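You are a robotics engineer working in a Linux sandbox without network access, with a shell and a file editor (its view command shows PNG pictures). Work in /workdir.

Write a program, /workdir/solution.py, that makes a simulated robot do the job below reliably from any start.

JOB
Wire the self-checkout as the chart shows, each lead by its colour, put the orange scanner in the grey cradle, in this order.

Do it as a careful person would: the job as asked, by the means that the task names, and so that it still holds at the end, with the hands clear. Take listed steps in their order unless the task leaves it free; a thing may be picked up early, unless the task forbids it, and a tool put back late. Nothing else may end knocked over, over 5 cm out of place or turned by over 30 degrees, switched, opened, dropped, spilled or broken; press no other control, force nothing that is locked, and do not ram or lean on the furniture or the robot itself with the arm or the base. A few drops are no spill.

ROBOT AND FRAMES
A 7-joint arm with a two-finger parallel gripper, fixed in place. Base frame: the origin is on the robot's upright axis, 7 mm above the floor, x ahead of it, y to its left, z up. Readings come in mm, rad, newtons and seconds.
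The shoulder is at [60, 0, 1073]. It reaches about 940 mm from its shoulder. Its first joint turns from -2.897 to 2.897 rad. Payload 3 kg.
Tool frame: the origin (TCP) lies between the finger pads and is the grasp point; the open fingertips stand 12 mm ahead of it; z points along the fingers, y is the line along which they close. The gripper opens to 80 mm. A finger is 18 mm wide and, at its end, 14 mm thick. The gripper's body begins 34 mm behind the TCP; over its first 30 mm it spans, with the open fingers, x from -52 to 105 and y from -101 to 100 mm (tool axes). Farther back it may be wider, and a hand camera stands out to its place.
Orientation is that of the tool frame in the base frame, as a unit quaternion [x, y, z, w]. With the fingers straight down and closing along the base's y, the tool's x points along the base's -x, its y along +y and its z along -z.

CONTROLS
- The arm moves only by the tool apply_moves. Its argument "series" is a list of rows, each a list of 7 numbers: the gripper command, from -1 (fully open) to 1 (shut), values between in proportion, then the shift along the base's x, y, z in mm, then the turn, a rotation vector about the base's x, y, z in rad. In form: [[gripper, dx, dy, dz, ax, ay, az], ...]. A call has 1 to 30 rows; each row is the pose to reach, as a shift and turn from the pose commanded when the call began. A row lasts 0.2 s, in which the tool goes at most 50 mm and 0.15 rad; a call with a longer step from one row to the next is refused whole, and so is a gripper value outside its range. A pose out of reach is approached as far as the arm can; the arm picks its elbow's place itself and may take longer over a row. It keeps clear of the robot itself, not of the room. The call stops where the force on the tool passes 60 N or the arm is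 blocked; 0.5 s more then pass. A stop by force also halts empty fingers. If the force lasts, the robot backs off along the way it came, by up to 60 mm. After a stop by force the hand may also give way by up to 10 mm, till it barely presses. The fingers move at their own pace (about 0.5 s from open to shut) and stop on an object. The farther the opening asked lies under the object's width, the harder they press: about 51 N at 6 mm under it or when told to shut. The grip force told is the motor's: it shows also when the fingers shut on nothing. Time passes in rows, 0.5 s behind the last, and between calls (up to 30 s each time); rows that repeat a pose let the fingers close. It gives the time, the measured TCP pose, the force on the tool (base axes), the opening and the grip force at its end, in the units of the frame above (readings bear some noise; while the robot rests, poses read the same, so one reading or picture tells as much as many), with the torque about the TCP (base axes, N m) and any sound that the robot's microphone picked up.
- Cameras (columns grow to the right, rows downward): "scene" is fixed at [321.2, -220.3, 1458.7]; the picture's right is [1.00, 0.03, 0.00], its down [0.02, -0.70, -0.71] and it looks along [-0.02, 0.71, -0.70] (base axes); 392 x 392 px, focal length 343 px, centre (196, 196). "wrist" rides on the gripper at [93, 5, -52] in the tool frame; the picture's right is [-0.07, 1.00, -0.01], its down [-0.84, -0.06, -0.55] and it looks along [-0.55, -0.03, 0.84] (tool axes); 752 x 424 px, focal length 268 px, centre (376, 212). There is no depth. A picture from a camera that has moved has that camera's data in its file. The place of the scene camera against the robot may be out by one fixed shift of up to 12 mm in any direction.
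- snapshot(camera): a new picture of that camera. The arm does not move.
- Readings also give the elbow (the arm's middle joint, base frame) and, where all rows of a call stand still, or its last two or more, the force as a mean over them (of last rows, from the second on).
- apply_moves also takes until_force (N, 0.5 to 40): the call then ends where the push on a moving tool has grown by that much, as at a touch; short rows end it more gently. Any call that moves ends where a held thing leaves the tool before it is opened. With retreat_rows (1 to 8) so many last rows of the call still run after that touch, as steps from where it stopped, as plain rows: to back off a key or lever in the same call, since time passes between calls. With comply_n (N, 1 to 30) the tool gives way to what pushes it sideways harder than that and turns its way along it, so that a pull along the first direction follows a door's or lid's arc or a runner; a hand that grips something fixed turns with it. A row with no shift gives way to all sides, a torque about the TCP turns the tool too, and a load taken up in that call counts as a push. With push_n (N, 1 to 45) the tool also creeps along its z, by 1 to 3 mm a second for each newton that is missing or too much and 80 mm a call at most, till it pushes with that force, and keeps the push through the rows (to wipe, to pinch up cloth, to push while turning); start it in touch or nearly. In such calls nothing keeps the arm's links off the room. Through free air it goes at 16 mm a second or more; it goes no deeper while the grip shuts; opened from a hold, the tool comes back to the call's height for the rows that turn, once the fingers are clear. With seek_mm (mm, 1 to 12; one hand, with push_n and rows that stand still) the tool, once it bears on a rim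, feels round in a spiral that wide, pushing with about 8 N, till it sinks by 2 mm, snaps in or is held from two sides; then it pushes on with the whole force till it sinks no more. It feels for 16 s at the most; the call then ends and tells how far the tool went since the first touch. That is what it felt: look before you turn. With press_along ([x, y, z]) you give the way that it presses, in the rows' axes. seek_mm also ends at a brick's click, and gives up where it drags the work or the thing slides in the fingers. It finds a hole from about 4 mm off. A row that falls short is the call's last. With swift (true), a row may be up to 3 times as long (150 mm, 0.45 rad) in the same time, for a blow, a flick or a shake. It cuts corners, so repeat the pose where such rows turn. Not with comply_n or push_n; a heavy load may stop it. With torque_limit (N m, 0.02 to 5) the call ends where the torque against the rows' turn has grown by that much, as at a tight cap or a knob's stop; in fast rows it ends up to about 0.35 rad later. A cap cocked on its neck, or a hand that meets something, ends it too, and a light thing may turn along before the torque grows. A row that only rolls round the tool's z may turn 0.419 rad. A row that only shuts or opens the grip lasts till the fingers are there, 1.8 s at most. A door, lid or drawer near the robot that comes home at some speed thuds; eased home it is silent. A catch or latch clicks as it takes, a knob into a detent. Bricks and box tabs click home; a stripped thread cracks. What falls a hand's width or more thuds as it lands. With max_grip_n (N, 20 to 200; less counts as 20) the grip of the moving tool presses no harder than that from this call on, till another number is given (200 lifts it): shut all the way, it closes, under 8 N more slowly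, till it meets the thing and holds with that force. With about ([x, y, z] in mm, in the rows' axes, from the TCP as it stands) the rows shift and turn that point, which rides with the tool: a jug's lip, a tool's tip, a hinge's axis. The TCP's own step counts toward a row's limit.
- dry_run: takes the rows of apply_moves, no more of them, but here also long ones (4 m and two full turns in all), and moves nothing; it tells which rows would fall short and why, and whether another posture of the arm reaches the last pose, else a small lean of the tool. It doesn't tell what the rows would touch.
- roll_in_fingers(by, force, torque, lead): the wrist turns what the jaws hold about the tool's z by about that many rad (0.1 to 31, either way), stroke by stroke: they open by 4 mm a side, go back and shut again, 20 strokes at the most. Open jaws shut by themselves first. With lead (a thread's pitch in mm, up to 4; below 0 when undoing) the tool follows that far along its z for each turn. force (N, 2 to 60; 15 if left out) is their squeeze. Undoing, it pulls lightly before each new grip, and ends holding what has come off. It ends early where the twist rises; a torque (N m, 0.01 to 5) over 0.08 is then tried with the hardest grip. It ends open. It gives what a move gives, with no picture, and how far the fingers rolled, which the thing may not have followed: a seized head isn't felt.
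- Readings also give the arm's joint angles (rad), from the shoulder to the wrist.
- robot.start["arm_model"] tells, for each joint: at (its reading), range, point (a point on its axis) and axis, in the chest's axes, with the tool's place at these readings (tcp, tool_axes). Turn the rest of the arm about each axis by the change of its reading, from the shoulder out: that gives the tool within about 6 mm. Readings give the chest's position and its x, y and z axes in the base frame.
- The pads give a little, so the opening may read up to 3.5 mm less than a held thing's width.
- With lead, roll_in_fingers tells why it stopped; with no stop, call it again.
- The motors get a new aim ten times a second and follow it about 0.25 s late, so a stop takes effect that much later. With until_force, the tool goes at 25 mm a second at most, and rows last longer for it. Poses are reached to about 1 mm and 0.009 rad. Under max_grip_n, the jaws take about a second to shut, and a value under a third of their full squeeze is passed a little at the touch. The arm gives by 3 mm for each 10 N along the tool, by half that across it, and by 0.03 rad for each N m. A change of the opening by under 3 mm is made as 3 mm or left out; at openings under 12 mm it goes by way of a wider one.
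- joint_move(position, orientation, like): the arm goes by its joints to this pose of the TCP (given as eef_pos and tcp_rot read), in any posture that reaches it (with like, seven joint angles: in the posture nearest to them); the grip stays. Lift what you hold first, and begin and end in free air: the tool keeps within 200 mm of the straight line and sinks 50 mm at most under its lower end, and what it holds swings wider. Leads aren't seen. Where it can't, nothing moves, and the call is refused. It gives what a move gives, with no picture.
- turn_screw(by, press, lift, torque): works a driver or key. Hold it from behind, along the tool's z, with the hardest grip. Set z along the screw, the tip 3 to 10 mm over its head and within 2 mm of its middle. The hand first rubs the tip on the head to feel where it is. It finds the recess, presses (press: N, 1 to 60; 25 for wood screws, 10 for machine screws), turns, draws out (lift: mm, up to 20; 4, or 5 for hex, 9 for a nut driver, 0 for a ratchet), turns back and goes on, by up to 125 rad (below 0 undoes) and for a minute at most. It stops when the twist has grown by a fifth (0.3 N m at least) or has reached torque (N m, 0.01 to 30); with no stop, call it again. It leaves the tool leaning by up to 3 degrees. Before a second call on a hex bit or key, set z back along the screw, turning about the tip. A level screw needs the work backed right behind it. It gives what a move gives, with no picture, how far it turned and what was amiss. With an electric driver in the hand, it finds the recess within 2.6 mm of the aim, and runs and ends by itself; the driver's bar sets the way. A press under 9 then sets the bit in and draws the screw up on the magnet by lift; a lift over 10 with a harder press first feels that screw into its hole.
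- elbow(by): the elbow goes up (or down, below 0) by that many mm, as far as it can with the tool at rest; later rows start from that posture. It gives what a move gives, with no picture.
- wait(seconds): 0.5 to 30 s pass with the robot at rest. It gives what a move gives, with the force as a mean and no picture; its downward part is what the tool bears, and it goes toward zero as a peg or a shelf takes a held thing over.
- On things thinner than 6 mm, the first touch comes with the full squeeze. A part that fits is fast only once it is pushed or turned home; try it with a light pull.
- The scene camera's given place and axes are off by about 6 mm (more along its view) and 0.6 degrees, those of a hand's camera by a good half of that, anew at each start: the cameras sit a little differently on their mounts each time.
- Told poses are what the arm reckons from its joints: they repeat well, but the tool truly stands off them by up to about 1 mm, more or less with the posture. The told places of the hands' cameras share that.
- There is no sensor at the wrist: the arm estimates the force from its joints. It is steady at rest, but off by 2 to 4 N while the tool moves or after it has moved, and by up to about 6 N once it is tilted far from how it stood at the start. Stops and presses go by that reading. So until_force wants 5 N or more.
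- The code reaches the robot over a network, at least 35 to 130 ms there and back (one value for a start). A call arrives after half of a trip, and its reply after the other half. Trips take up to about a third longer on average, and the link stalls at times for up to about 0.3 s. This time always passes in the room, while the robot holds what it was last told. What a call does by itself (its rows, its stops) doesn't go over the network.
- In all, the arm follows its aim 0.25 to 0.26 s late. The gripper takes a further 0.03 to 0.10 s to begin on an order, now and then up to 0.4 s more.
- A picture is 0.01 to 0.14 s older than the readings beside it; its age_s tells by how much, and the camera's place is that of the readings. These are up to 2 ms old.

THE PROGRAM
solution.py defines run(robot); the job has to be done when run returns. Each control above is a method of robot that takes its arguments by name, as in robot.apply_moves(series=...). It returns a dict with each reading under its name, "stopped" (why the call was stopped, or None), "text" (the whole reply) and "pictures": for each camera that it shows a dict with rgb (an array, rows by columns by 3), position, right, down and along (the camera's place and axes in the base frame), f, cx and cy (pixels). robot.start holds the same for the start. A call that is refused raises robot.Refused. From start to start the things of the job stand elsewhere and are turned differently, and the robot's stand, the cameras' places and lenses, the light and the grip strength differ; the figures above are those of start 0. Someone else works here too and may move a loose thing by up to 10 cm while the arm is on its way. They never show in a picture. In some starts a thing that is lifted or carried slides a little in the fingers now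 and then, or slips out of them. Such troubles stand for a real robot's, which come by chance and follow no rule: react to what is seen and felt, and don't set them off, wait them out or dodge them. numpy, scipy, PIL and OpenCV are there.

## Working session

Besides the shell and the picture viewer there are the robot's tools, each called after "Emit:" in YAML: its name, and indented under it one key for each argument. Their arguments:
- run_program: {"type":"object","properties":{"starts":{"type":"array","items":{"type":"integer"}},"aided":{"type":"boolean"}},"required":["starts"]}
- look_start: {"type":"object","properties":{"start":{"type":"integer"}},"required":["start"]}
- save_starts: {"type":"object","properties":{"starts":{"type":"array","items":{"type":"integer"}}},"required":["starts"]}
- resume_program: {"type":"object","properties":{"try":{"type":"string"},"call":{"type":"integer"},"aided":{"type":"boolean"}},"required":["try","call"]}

Start 0 reads:
t: 0.0
eef_pos: [-53.5, 482.3, 1098.6]
tcp_rot: [0.0, 1.0, 0.0, 0.0]
force: [0.0, 0.0, 0.0]
ft_torque: [0.0, 0.0, 0.0]
grip_width: 80.0
grip_force: 0.0
joint angles: [0.733, -0.333, 0.983, 2.189, 0.302, 1.161, 1.566]
elbow: [-31.2, 10.9, 1387.0]
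chest position: [0.0, -0.1, 1073.0]
chest axes: [[1.0, 0.0004, 0.0], [-0.0004, 1.0, 0.0], [0.0, 0.0, 1.0]]
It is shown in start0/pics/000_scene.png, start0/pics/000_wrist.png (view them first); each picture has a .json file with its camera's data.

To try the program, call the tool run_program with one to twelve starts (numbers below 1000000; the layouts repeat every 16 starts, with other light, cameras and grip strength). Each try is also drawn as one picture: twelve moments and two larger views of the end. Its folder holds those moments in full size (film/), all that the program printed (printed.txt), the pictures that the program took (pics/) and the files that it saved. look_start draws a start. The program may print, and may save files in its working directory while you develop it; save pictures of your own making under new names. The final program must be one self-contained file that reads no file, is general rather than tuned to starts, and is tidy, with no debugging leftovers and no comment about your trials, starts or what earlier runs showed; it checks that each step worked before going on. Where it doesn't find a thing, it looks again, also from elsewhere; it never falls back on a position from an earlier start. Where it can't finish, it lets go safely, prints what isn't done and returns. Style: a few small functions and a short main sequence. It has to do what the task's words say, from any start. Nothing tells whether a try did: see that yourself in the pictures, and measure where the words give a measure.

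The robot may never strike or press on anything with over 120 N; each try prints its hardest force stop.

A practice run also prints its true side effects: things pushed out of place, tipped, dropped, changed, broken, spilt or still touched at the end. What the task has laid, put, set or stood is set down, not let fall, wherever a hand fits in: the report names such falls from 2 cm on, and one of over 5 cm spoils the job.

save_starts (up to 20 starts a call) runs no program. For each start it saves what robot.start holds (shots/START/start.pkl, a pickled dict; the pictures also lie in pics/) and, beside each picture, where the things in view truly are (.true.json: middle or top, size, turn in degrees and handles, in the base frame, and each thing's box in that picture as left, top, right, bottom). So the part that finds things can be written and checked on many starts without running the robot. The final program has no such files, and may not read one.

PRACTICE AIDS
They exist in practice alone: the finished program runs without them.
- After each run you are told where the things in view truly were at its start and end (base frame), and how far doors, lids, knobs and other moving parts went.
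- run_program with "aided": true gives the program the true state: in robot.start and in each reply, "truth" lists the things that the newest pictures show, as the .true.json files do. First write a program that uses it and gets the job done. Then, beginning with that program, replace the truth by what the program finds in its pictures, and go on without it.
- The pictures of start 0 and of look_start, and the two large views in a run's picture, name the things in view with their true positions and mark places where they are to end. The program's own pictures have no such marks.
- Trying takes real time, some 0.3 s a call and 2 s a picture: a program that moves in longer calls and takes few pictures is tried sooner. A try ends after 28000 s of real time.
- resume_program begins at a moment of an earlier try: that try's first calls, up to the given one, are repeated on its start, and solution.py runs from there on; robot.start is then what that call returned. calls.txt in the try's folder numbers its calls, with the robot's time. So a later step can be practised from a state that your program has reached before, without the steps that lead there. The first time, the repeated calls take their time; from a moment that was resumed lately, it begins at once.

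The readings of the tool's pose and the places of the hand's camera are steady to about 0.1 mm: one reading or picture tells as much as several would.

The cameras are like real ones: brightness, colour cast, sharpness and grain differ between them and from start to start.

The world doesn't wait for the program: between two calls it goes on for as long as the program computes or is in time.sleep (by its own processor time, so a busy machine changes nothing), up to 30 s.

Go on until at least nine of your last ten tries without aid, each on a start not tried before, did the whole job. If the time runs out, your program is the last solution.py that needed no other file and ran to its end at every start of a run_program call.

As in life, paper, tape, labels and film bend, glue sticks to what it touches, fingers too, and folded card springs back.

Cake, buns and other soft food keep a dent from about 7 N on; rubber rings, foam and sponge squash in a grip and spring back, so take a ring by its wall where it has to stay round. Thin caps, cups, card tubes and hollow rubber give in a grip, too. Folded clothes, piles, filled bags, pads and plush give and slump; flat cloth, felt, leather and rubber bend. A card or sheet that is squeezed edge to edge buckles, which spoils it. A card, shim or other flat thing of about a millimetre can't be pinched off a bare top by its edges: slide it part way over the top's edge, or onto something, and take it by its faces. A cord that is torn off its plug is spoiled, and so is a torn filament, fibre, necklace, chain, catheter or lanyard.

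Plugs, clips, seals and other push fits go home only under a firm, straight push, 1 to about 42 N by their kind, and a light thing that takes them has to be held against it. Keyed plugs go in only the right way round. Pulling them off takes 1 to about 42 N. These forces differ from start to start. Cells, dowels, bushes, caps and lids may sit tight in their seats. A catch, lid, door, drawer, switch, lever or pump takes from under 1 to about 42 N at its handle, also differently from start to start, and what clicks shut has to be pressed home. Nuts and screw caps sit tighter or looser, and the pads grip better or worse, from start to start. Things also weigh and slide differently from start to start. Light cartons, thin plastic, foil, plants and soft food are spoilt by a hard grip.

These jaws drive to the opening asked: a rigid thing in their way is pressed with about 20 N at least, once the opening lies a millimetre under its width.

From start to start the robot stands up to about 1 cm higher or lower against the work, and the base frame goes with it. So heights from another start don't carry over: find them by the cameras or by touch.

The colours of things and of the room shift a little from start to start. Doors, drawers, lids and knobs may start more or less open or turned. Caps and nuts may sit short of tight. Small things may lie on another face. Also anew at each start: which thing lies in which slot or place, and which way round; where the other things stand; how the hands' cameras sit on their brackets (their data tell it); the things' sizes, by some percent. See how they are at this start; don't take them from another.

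```bash
cd /workdir; ls -laR . | head -50; cat start0/pics/*.json; nproc; python3 -c "import cv2, scipy, numpy; print(cv2.__version__, scipy.__version__, numpy.__version__)"
```

```text
.:
total 16
drwxr-xr-x  4 agent agent 4096 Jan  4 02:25 .
drwxr-xr-x 22 root  root  4096 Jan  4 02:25 ..
drwxr-xr-x  2 agent agent 4096 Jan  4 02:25 pics
drwxr-xr-x  3 agent agent 4096 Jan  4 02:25 start0

./pics:
total 8
drwxr-xr-x 2 agent agent 4096 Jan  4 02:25 .
drwxr-xr-x 4 agent agent 4096 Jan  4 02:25 ..

./start0:
total 12
drwxr-xr-x 3 agent agent 4096 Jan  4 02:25 .
drwxr-xr-x 4 agent agent 4096 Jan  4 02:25 ..
drwxr-xr-x 2 agent agent 4096 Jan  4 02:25 pics

./start0/pics:
total 664
drwxr-xr-x 2 agent agent   4096 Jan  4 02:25 .
drwxr-xr-x 3 agent agent   4096 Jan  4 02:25 ..
-rw-r--r-- 1 agent agent    196 Jan  1  1970 000_scene.json
-rw-r--r-- 1 agent agent 270063 Jan  1  1970 000_scene.png
-rw-r--r-- 1 agent agent    197 Jan  1  1970 000_wrist.json
-rw-r--r-- 1 agent agent 392583 Jan  1  1970 000_wrist.png
{"position": [321.2, -220.3, 1458.7], "right": [0.9996, 0.0293, 0.0], "down": [0.0205, -0.7013, -0.7125], "along": [-0.0209, 0.7122, -0.7016], "f": 342.9, "cx": 196.0, "cy": 196.0, "age_s": 0.029}{"position": [-146.3, 487.0, 1151.3], "right": [0.0735, 0.9972, 0.0059], "down": [0.8355, -0.0648, 0.5457], "along": [0.5446, -0.0352, -0.838], "f": 268.3, "cx": 376.0, "cy": 212.0, "age_s": 0.037}2
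4.12.0 1.16.1 2.3.5
```

View /workdir/start0/pics/000_scene.png

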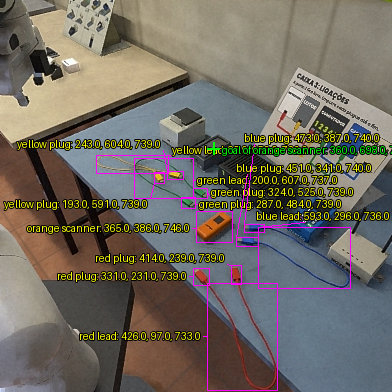

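View /workdir/start0/pics/000_wrist.png

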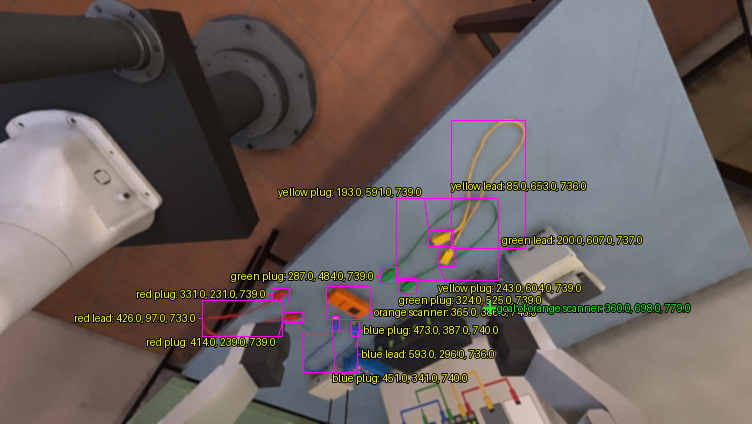

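Emit:
save_starts:
  starts: [0,1,2,3,4,5,6,7,8,9,10,11,12,13,14,15]

```text
shots/0: start.pkl, pics/000_scene.true.json, pics/000_wrist.true.json
shots/1: start.pkl, pics/000_scene.true.json, pics/000_wrist.true.json
shots/2: start.pkl, pics/000_scene.true.json, pics/000_wrist.true.json
shots/3: start.pkl, pics/000_scene.true.json, pics/000_wrist.true.json
shots/4: start.pkl, pics/000_scene.true.json, pics/000_wrist.true.json
shots/5: start.pkl, pics/000_scene.true.json, pics/000_wrist.true.json
shots/6: start.pkl, pics/000_scene.true.json, pics/000_wrist.true.json
shots/7: start.pkl, pics/000_scene.true.json, pics/000_wrist.true.json
shots/8: start.pkl, pics/000_scene.true.json, pics/000_wrist.true.json
shots/9: start.pkl, pics/000_scene.true.json, pics/000_wrist.true.json
shots/10: start.pkl, pics/000_scene.true.json, pics/000_wrist.true.json
shots/11: start.pkl, pics/000_scene.true.json, pics/000_wrist.true.json
shots/12: start.pkl, pics/000_scene.true.json, pics/000_wrist.true.json
shots/13: start.pkl, pics/000_scene.true.json, pics/000_wrist.true.json
shots/14: start.pkl, pics/000_scene.true.json, pics/000_wrist.true.json
shots/15: start.pkl, pics/000_scene.true.json, pics/000_wrist.true.json
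```

```bash
cd /workdir; ls -la shots/0 shots/0/pics; cat shots/0/pics/000_scene.true.json; echo; cat shots/0/pics/000_wrist.true.json; python3 -c "
import pickle
d=pickle.load(open('shots/0/start.pkl','rb'))
for k,v in d.items():
    if k!='pictures': print(k,v)
print({k:{a:(b if a!='rgb' else (b.shape,b.dtype)) for a,b in v.items()} for k,v in d['pictures'].items()})
"
```

```text
shots/0:
total 1400
drwxr-xr-x  3 agent agent    4096 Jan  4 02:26 .
drwxr-xr-x 18 agent agent    4096 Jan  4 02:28 ..
drwxr-xr-x  2 agent agent    4096 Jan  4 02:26 pics
-rw-r--r--  1 agent agent 1420213 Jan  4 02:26 start.pkl

shots/0/pics:
total 672
drwxr-xr-x 2 agent agent   4096 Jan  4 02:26 .
drwxr-xr-x 3 agent agent   4096 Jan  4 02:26 ..
-rw-r--r-- 1 agent agent    196 Jan  1  1970 000_scene.json
-rw-r--r-- 1 agent agent 269749 Jan  1  1970 000_scene.png
-rw-r--r-- 1 agent agent   2468 Jan  1  1970 000_scene.true.json
-rw-r--r-- 1 agent agent    197 Jan  1  1970 000_wrist.json
-rw-r--r-- 1 agent agent 390612 Jan  1  1970 000_wrist.png
-rw-r--r-- 1 agent agent   2469 Jan  1  1970 000_wrist.true.json
{"time_s": 0.0, "things": [{"name": "red lead", "centre": [426.0, 97.0, 733.0], "corners": [[418.0, 215.0, 739.0], [345.0, 213.0, 739.0], [438.0, -6.0, 723.0], [478.0, 6.0, 732.0]], "top_z": 740.0, "box": [207, 283, 277, 390]}, {"name": "red plug", "centre": [331.0, 231.0, 739.0], "size": [18.0, 12.0, 51.0], "yaw": 37.0, "tilt": 90, "foot_top_z": [733.0, 745.0], "box": [193, 268, 209, 285]}, {"name": "red plug", "centre": [414.0, 239.0, 739.0], "size": [18.0, 12.0, 51.0], "yaw": 10.0, "tilt": 90, "foot_top_z": [733.0, 745.0], "box": [231, 265, 241, 284]}, {"name": "yellow lead", "centre": [85.0, 653.0, 736.0], "corners": [[221.0, 613.0, 739.0], [-9.0, 708.0, 735.0], [-24.0, 669.0, 735.0],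 [221.0, 613.0, 739.0]], "top_z": 740.0, "box": [96, 155, 168, 173]}, {"name": "yellow plug", "centre": [193.0, 591.0, 739.0], "size": [18.0, 12.0, 51.0], "yaw": -148.0, "tilt": 89, "foot_top_z": [733.0, 746.0], "box": [154, 172, 164, 183]}, {"name": "yellow plug", "centre": [243.0, 604.0, 739.0], "size": [18.0, 12.0, 51.0], "yaw": -112.0, "tilt": 90, "foot_top_z": [733.0, 745.0], "box": [167, 171, 183, 179]}, {"name": "green lead", "centre": [200.0, 607.0, 737.0], "corners": [[307.0, 541.0, 739.0], [152.0, 694.0, 736.0], [109.0, 644.0, 739.0], [270.0, 500.0, 739.0]], "top_z": 740.0, "box": [134, 158, 193, 198]}, {"name": "green plug", "centre": [287.0, 484.0, 739.0], "size": [18.0, 12.0, 51.0], "yaw": -132.0, "tilt": 90, "foot_top_z": [733.0, 745.0], "box": [181, 197, 195, 208]}, {"name": "green plug", "centre": [324.0, 525.0, 739.0], "size": [18.0, 12.0, 51.0], "yaw": -132.0, "tilt": 90, "foot_top_z": [733.0, 745.0], "box": [193, 188, 207, 198]}, {"name": "blue lead", "centre": [593.0, 296.0, 736.0], "corners": [[688.0, 241.0, 735.0], [499.0, 387.0, 740.0], [476.0, 337.0, 740.0], [665.0, 211.0, 735.0]], "top_z": 741.0, "box": [258, 227, 350, 288]}, {"name": "blue plug", "centre": [451.0, 341.0, 740.0], "size": [17.0, 14.0, 55.0], "yaw": 80.0, "tilt": 90, "foot_top_z": [733.0, 747.0], "box": [236, 237, 258, 246]}, {"name": "blue plug", "centre": [473.0, 387.0, 740.0], "size": [17.0, 14.0, 55.0], "yaw": 89.0, "tilt": 90, "foot_top_z": [733.0, 747.0], "box": [244, 224, 264, 232]}, {"name": "orange scanner", "centre": [365.0, 386.0, 746.0], "size": [44.0, 104.0, 26.0], "yaw": -47.0, "tilt": 0, "foot_top_z": [733.0, 759.0], "box": [196, 211, 232, 242]}, {"name": "grey cradle", "top": [360.0, 698.0, 779.0], "size": [52.0, 112.0], "yaw": -47.0}]}
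{"time_s": 0.0, "things": [{"name": "red lead", "centre": [426.0, 97.0, 733.0], "corners": [[418.0, 215.0, 739.0], [345.0, 213.0, 739.0], [438.0, -6.0, 723.0], [478.0, 6.0, 732.0]], "top_z": 740.0, "box": [202, 300, 282, 336]}, {"name": "red plug", "centre": [331.0, 231.0, 739.0], "size": [18.0, 12.0, 51.0], "yaw": 37.0, "tilt": 90, "foot_top_z": [733.0, 745.0], "box": [272, 288, 289, 301]}, {"name": "red plug", "centre": [414.0, 239.0, 739.0], "size": [18.0, 12.0, 51.0], "yaw": 10.0, "tilt": 90, "foot_top_z": [733.0, 745.0], "box": [282, 312, 303, 322]}, {"name": "yellow lead", "centre": [85.0, 653.0, 736.0], "corners": [[221.0, 613.0, 739.0], [-9.0, 708.0, 735.0], [-24.0, 669.0, 735.0], [221.0, 613.0, 739.0]], "top_z": 740.0, "box": [451, 120, 525, 248]}, {"name": "yellow plug", "centre": [193.0, 591.0, 739.0], "size": [18.0, 12.0, 51.0], "yaw": -148.0, "tilt": 89, "foot_top_z": [733.0, 746.0], "box": [428, 230, 453, 246]}, {"name": "yellow plug", "centre": [243.0, 604.0, 739.0], "size": [18.0, 12.0, 51.0], "yaw": -112.0, "tilt": 90, "foot_top_z": [733.0, 745.0], "box": [438, 246, 454, 266]}, {"name": "green lead", "centre": [200.0, 607.0, 737.0], "corners": [[307.0, 541.0, 739.0], [152.0, 694.0, 736.0], [109.0, 644.0, 739.0], [270.0, 500.0, 739.0]], "top_z": 740.0, "box": [396, 198, 498, 280]}, {"name": "green plug", "centre": [287.0, 484.0, 739.0], "size": [18.0, 12.0, 51.0], "yaw": -132.0, "tilt": 90, "foot_top_z": [733.0, 745.0], "box": [380, 267, 397, 283]}, {"name": "green plug", "centre": [324.0, 525.0, 739.0], "size": [18.0, 12.0, 51.0], "yaw": -132.0, "tilt": 90, "foot_top_z": [733.0, 745.0], "box": [399, 278, 416, 293]}, {"name": "blue lead", "centre": [593.0, 296.0, 736.0], "corners": [[688.0, 241.0, 735.0], [499.0, 387.0, 740.0], [476.0, 337.0, 740.0], [665.0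, 211.0, 735.0]], "top_z": 741.0, "box": [303, 331, 357, 372]}, {"name": "blue plug", "centre": [451.0, 341.0, 740.0], "size": [17.0, 14.0, 55.0], "yaw": 80.0, "tilt": 90, "foot_top_z": [733.0, 747.0], "box": [332, 316, 339, 331]}, {"name": "blue plug", "centre": [473.0, 387.0, 740.0], "size": [17.0, 14.0, 55.0], "yaw": 89.0, "tilt": 90, "foot_top_z": [733.0, 747.0], "box": [351, 321, 359, 336]}, {"name": "orange scanner", "centre": [365.0, 386.0, 746.0], "size": [44.0, 104.0, 26.0], "yaw": -47.0, "tilt": 0, "foot_top_z": [733.0, 759.0], "box": [326, 286, 370, 319]}, {"name": "grey cradle", "top": [360.0, 698.0, 779.0], "size": [52.0, 112.0], "yaw": -47.0}]}stopped None
text t: 0.0
eef_pos: [-53.5, 482.3, 1098.6]
tcp_rot: [0.0, 1.0, 0.0, 0.0]
force: [0.0, 0.0, 0.0]
ft_torque: [0.0, 0.0, 0.0]
grip_width: 80.0
grip_force: 0.0
joint angles: [0.733, -0.333, 0.983, 2.189, 0.302, 1.161, 1.566]
elbow: [-31.2, 10.9, 1387.0]
chest position: [0.0, -0.1, 1073.0]
chest axes: [[1.0, 0.0004, 0.0], [-0.0004, 1.0, 0.0], [0.0, 0.0, 1.0]]
t 0.0
eef_pos [-53.5, 482.3, 1098.6]
tcp_rot [0.0, 1.0, 0.0, 0.0]
force [0.0, 0.0, 0.0]
ft_torque [0.0, 0.0, 0.0]
grip_width 80.0
grip_force 0.0
joint angles [0.733, -0.333, 0.983, 2.189, 0.302, 1.161, 1.566]
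elbow [-31.2, 10.9, 1387.0]
chest position [0.0, -0.1, 1073.0]
chest axes [[1.0, 0.0004, 0.0], [-0.0004, 1.0, 0.0], [0.0, 0.0, 1.0]]
arm_model {'at': [0.73304, -0.33423, 0.98332, 2.18847, 0.30264, 1.16029, 1.56556], 'range': [[-2.86234, 2.86234], [-1.72788, 1.72788], [-2.86234, 2.86234], [0.10472, 3.03687], [-2.86234, 2.86234], [-0.57596, 3.12414], [-3.64774, 2.07694]], 'point': [[60.0, 0.0, 0.0], [60.0, 0.0, 0.0], [-17.0, -69.4, 298.5], [-30.9, 10.6, 313.5], [-53.7, 394.2, 232.6], [-53.7, 394.2, 232.6], [-53.3, 482.3, 125.6]], 'axis': [[0.0, 0.0, 1.0], [-0.6691, 0.7431, 0.0], [-0.2438, -0.2195, 0.9447], [-0.9552, -0.1143, -0.273], [0.0043, 0.917, -0.3989], [-1.0, 0.0048, 0.0002], [-0.0002, 0.0002, -1.0]], 'slides': [False, False, False, False, False, False, False], 'tcp': [-53.3, 482.3, 25.6], 'tool_axes': [[-1.0, -0.0004, 0.0002], [-0.0004, 1.0, 0.0002], [-0.0002, 0.0002, -1.0]]}
{'scene': {'position': array([ 321.2, -220.3, 1458.7]), 'right': array([0.9996, 0.0293, 0.    ]), 'down': array([ 0.0205, -0.7013, -0.7125]), 'along': array([-0.0209,  0.7122, -0.7016]), 'f': 342.9, 'cx': 196.0, 'cy': 196.0, 'age_s': 0.029, 'rgb': ((392, 392, 3), dtype('uint8'))}, 'wrist': {'position': array([-146.3,  487. , 1151.3]), 'right': array([0.0735, 0.9972, 0.0059]), 'down': array([ 0.8355, -0.0648,  0.5457]), 'along': array([ 0.5446, -0.0352, -0.838 ]), 'f': 268.3, 'cx': 376.0, 'cy': 212.0, 'age_s': 0.037, 'rgb': ((424, 752, 3), dtype('uint8'))}}
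```

```bash
cd /workdir; mkdir -p v; python3 -c "
import pickle, numpy as np, cv2
ims=[];ws=[]
for s in range(16):
    d=pickle.load(open(f'shots/{s}/start.pkl','rb'))
    ims.append(d['pictures']['scene']['rgb'][...,::-1]); ws.append(d['pictures']['wrist']['rgb'][...,::-1])
    p=d['pictures']['scene']
    print(s,d['eef_pos'],d['tcp_rot'],d['chest position'],p['position'],p['along'],p['f'],p['rgb'].shape,d['pictures']['wrist']['f'], d['joint angles'])
cv2.imwrite('v/scenes.png',np.vstack([np.hstack(ims[i*4:i*4+4]) for i in range(4)]))
cv2.imwrite('v/wrists0.png',np.vstack([np.hstack(ws[i*2:i*2+2]) for i in range(4)]))
cv2.imwrite('v/wrists1.png',np.vstack([np.hstack(ws[8+i*2:8+i*2+2]) for i in range(4)]))
cv2.imwrite('v/s0.png',cv2.resize(ims[0],None,fx=3.5,fy=3.5,interpolation=cv2.INTER_CUBIC))
"
```

```text
0 [-53.5, 482.3, 1098.6] [0.0, 1.0, 0.0, 0.0] [0.0, -0.1, 1073.0] [ 321.2 -220.3 1458.7] [-0.0209  0.7122 -0.7016] 342.9 (392, 392, 3) 268.3 [0.733, -0.333, 0.983, 2.189, 0.302, 1.161, 1.566]
1 [381.3, 298.3, 1069.9] [0.001, 1.0, 0.0, 0.0] [0.3, -0.0, 1073.2] [ 604.2 -643.8 1692.6] [-0.1215  0.7622 -0.6359] 538.5 (392, 392, 3) 272.1 [0.738, -0.326, 0.009, 2.424, 0.003, 1.042, 0.747]
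2 [202.1, 431.2, 1091.4] [0.001, 1.0, 0.0, 0.0] [0.0, 0.1, 1072.9] [ 829.6 -580.6 1575.2] [-0.3134  0.7632 -0.565 ] 538.5 (392, 392, 3) 280.1 [1.251, -0.297, 0.002, 2.34, 0.0, 1.1, 1.253]
3 [97.5, 457.3, 1090.8] [0.0, 1.0, 0.0, 0.0] [0.1, 0.2, 1073.1] [ 523.3 -274.4 1469.3] [-0.0847  0.7435 -0.6634] 388.2 (392, 392, 3) 285.9 [1.243, -0.29, 0.23, 2.325, 0.073, 1.1, 1.429]
4 [56.6, 494.1, 1045.8] [0.0, 1.0, 0.0, 0.0] [0.0, 0.0, 1073.2] [ -92.5  831.1 1475.6] [ 0.5234 -0.4556 -0.7201] 423.9 (392, 392, 3) 257.5 [1.155, -0.141, 0.412, 2.288, 0.068, 0.984, 1.525]
5 [411.2, 149.2, 1003.6] [0.0, 1.0, 0.0, 0.001] [-0.0, 0.3, 1073.0] [-247.7  693.6 1451.7] [ 0.72   -0.3003 -0.6256] 389.2 (392, 392, 3) 312.9 [0.37, -0.421, 0.033, 2.693, 0.017, 0.866, 0.389]
6 [467.2, 130.4, 1021.3] [0.0, 1.0, 0.0, 0.0] [0.1, -0.0, 1073.1] [  39.7 -384.  1552.2] [ 0.4666  0.4505 -0.7611] 397.0 (392, 392, 3) 252.2 [0.293, -0.298, 0.017, 2.531, 0.007, 0.908, 0.305]
7 [364.0, 320.4, 1067.6] [0.0, 1.0, 0.0, 0.0] [-0.0, -0.1, 1073.0] [-286.2  502.8 1481.9] [ 0.7347 -0.0948 -0.6717] 327.7 (392, 392, 3) 248.7 [0.782, -0.312, 0.028, 2.417, 0.01, 1.037, 0.803]
8 [385.3, 295.1, 1007.8] [0.0, 1.0, 0.0, 0.0] [-0.1, 0.1, 1073.1] [-913.4  560.7 1920.2] [ 0.7711 -0.0607 -0.6338] 538.5 (392, 392, 3) 276.7 [0.721, -0.243, 0.016, 2.513, 0.005, 0.869, 0.733]
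9 [481.6, 232.5, 1087.5] [0.001, 1.0, -0.001, -0.001] [-0.1, 0.1, 1073.0] [-758.1  571.4 1608.6] [ 0.8246 -0.1156 -0.5538] 538.5 (392, 392, 3) 312.5 [0.499, -0.209, 0.003, 2.26, 0.0, 1.093, 0.504]
10 [389.8, 128.5, 1060.4] [0.0, 1.0, 0.0, 0.0] [-0.1, -0.1, 1073.2] [-198.3  405.8 1652.7] [ 0.5536  0.0249 -0.8324] 353.4 (392, 392, 3) 306.0 [0.438, -0.6, -0.063, 2.674, -0.04, 1.068, 0.405]
11 [102.9, 548.4, 1106.8] [-0.001, 1.0, 0.002, -0.001] [-0.2, -0.0, 1073.0] [ 274.6 -437.4 1081. ] [ 3.000e-04  9.711e-01 -2.385e-01] 531.3 (392, 392, 3) 265.5 [1.478, -0.019, 0.012, 2.0, 0.002, 1.159, 1.489]
12 [429.0, 187.4, 1013.2] [0.0, 1.0, 0.0, 0.001] [-0.1, -0.1, 1073.1] [-985.5  842.7 1713.2] [ 0.8238 -0.2283 -0.5189] 538.5 (392, 392, 3) 261.7 [0.454, -0.33, 0.016, 2.585, 0.005, 0.885, 0.466]
13 [107.0, 443.7, 1023.0] [0.0, 1.0, 0.0, 0.0] [0.0, 0.3, 1073.1] [ 264.9 -112.5 1537. ] [ 0.1651  0.6338 -0.7557] 400.2 (392, 392, 3) 259.5 [1.299, -0.246, 0.164, 2.471, 0.051, 0.915, 1.426]
14 [361.2, 324.1, 1073.5] [0.0, 1.0, 0.0, 0.0] [-0.1, -0.1, 1072.9] [-289.3  419.9 1444.6] [ 0.7459 -0.2145 -0.6306] 364.0 (392, 392, 3) 258.1 [0.794, -0.318, 0.026, 2.405, 0.01, 1.054, 0.815]
15 [411.8, 248.8, 1099.5] [0.0, 1.0, -0.001, 0.0] [0.0, -0.0, 1073.2] [-426.2  462.2 1431.4] [ 0.7993 -0.0652 -0.5973] 358.8 (392, 392, 3) 275.4 [0.6, -0.375, 0.014, 2.391, 0.005, 1.127, 0.611]
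```

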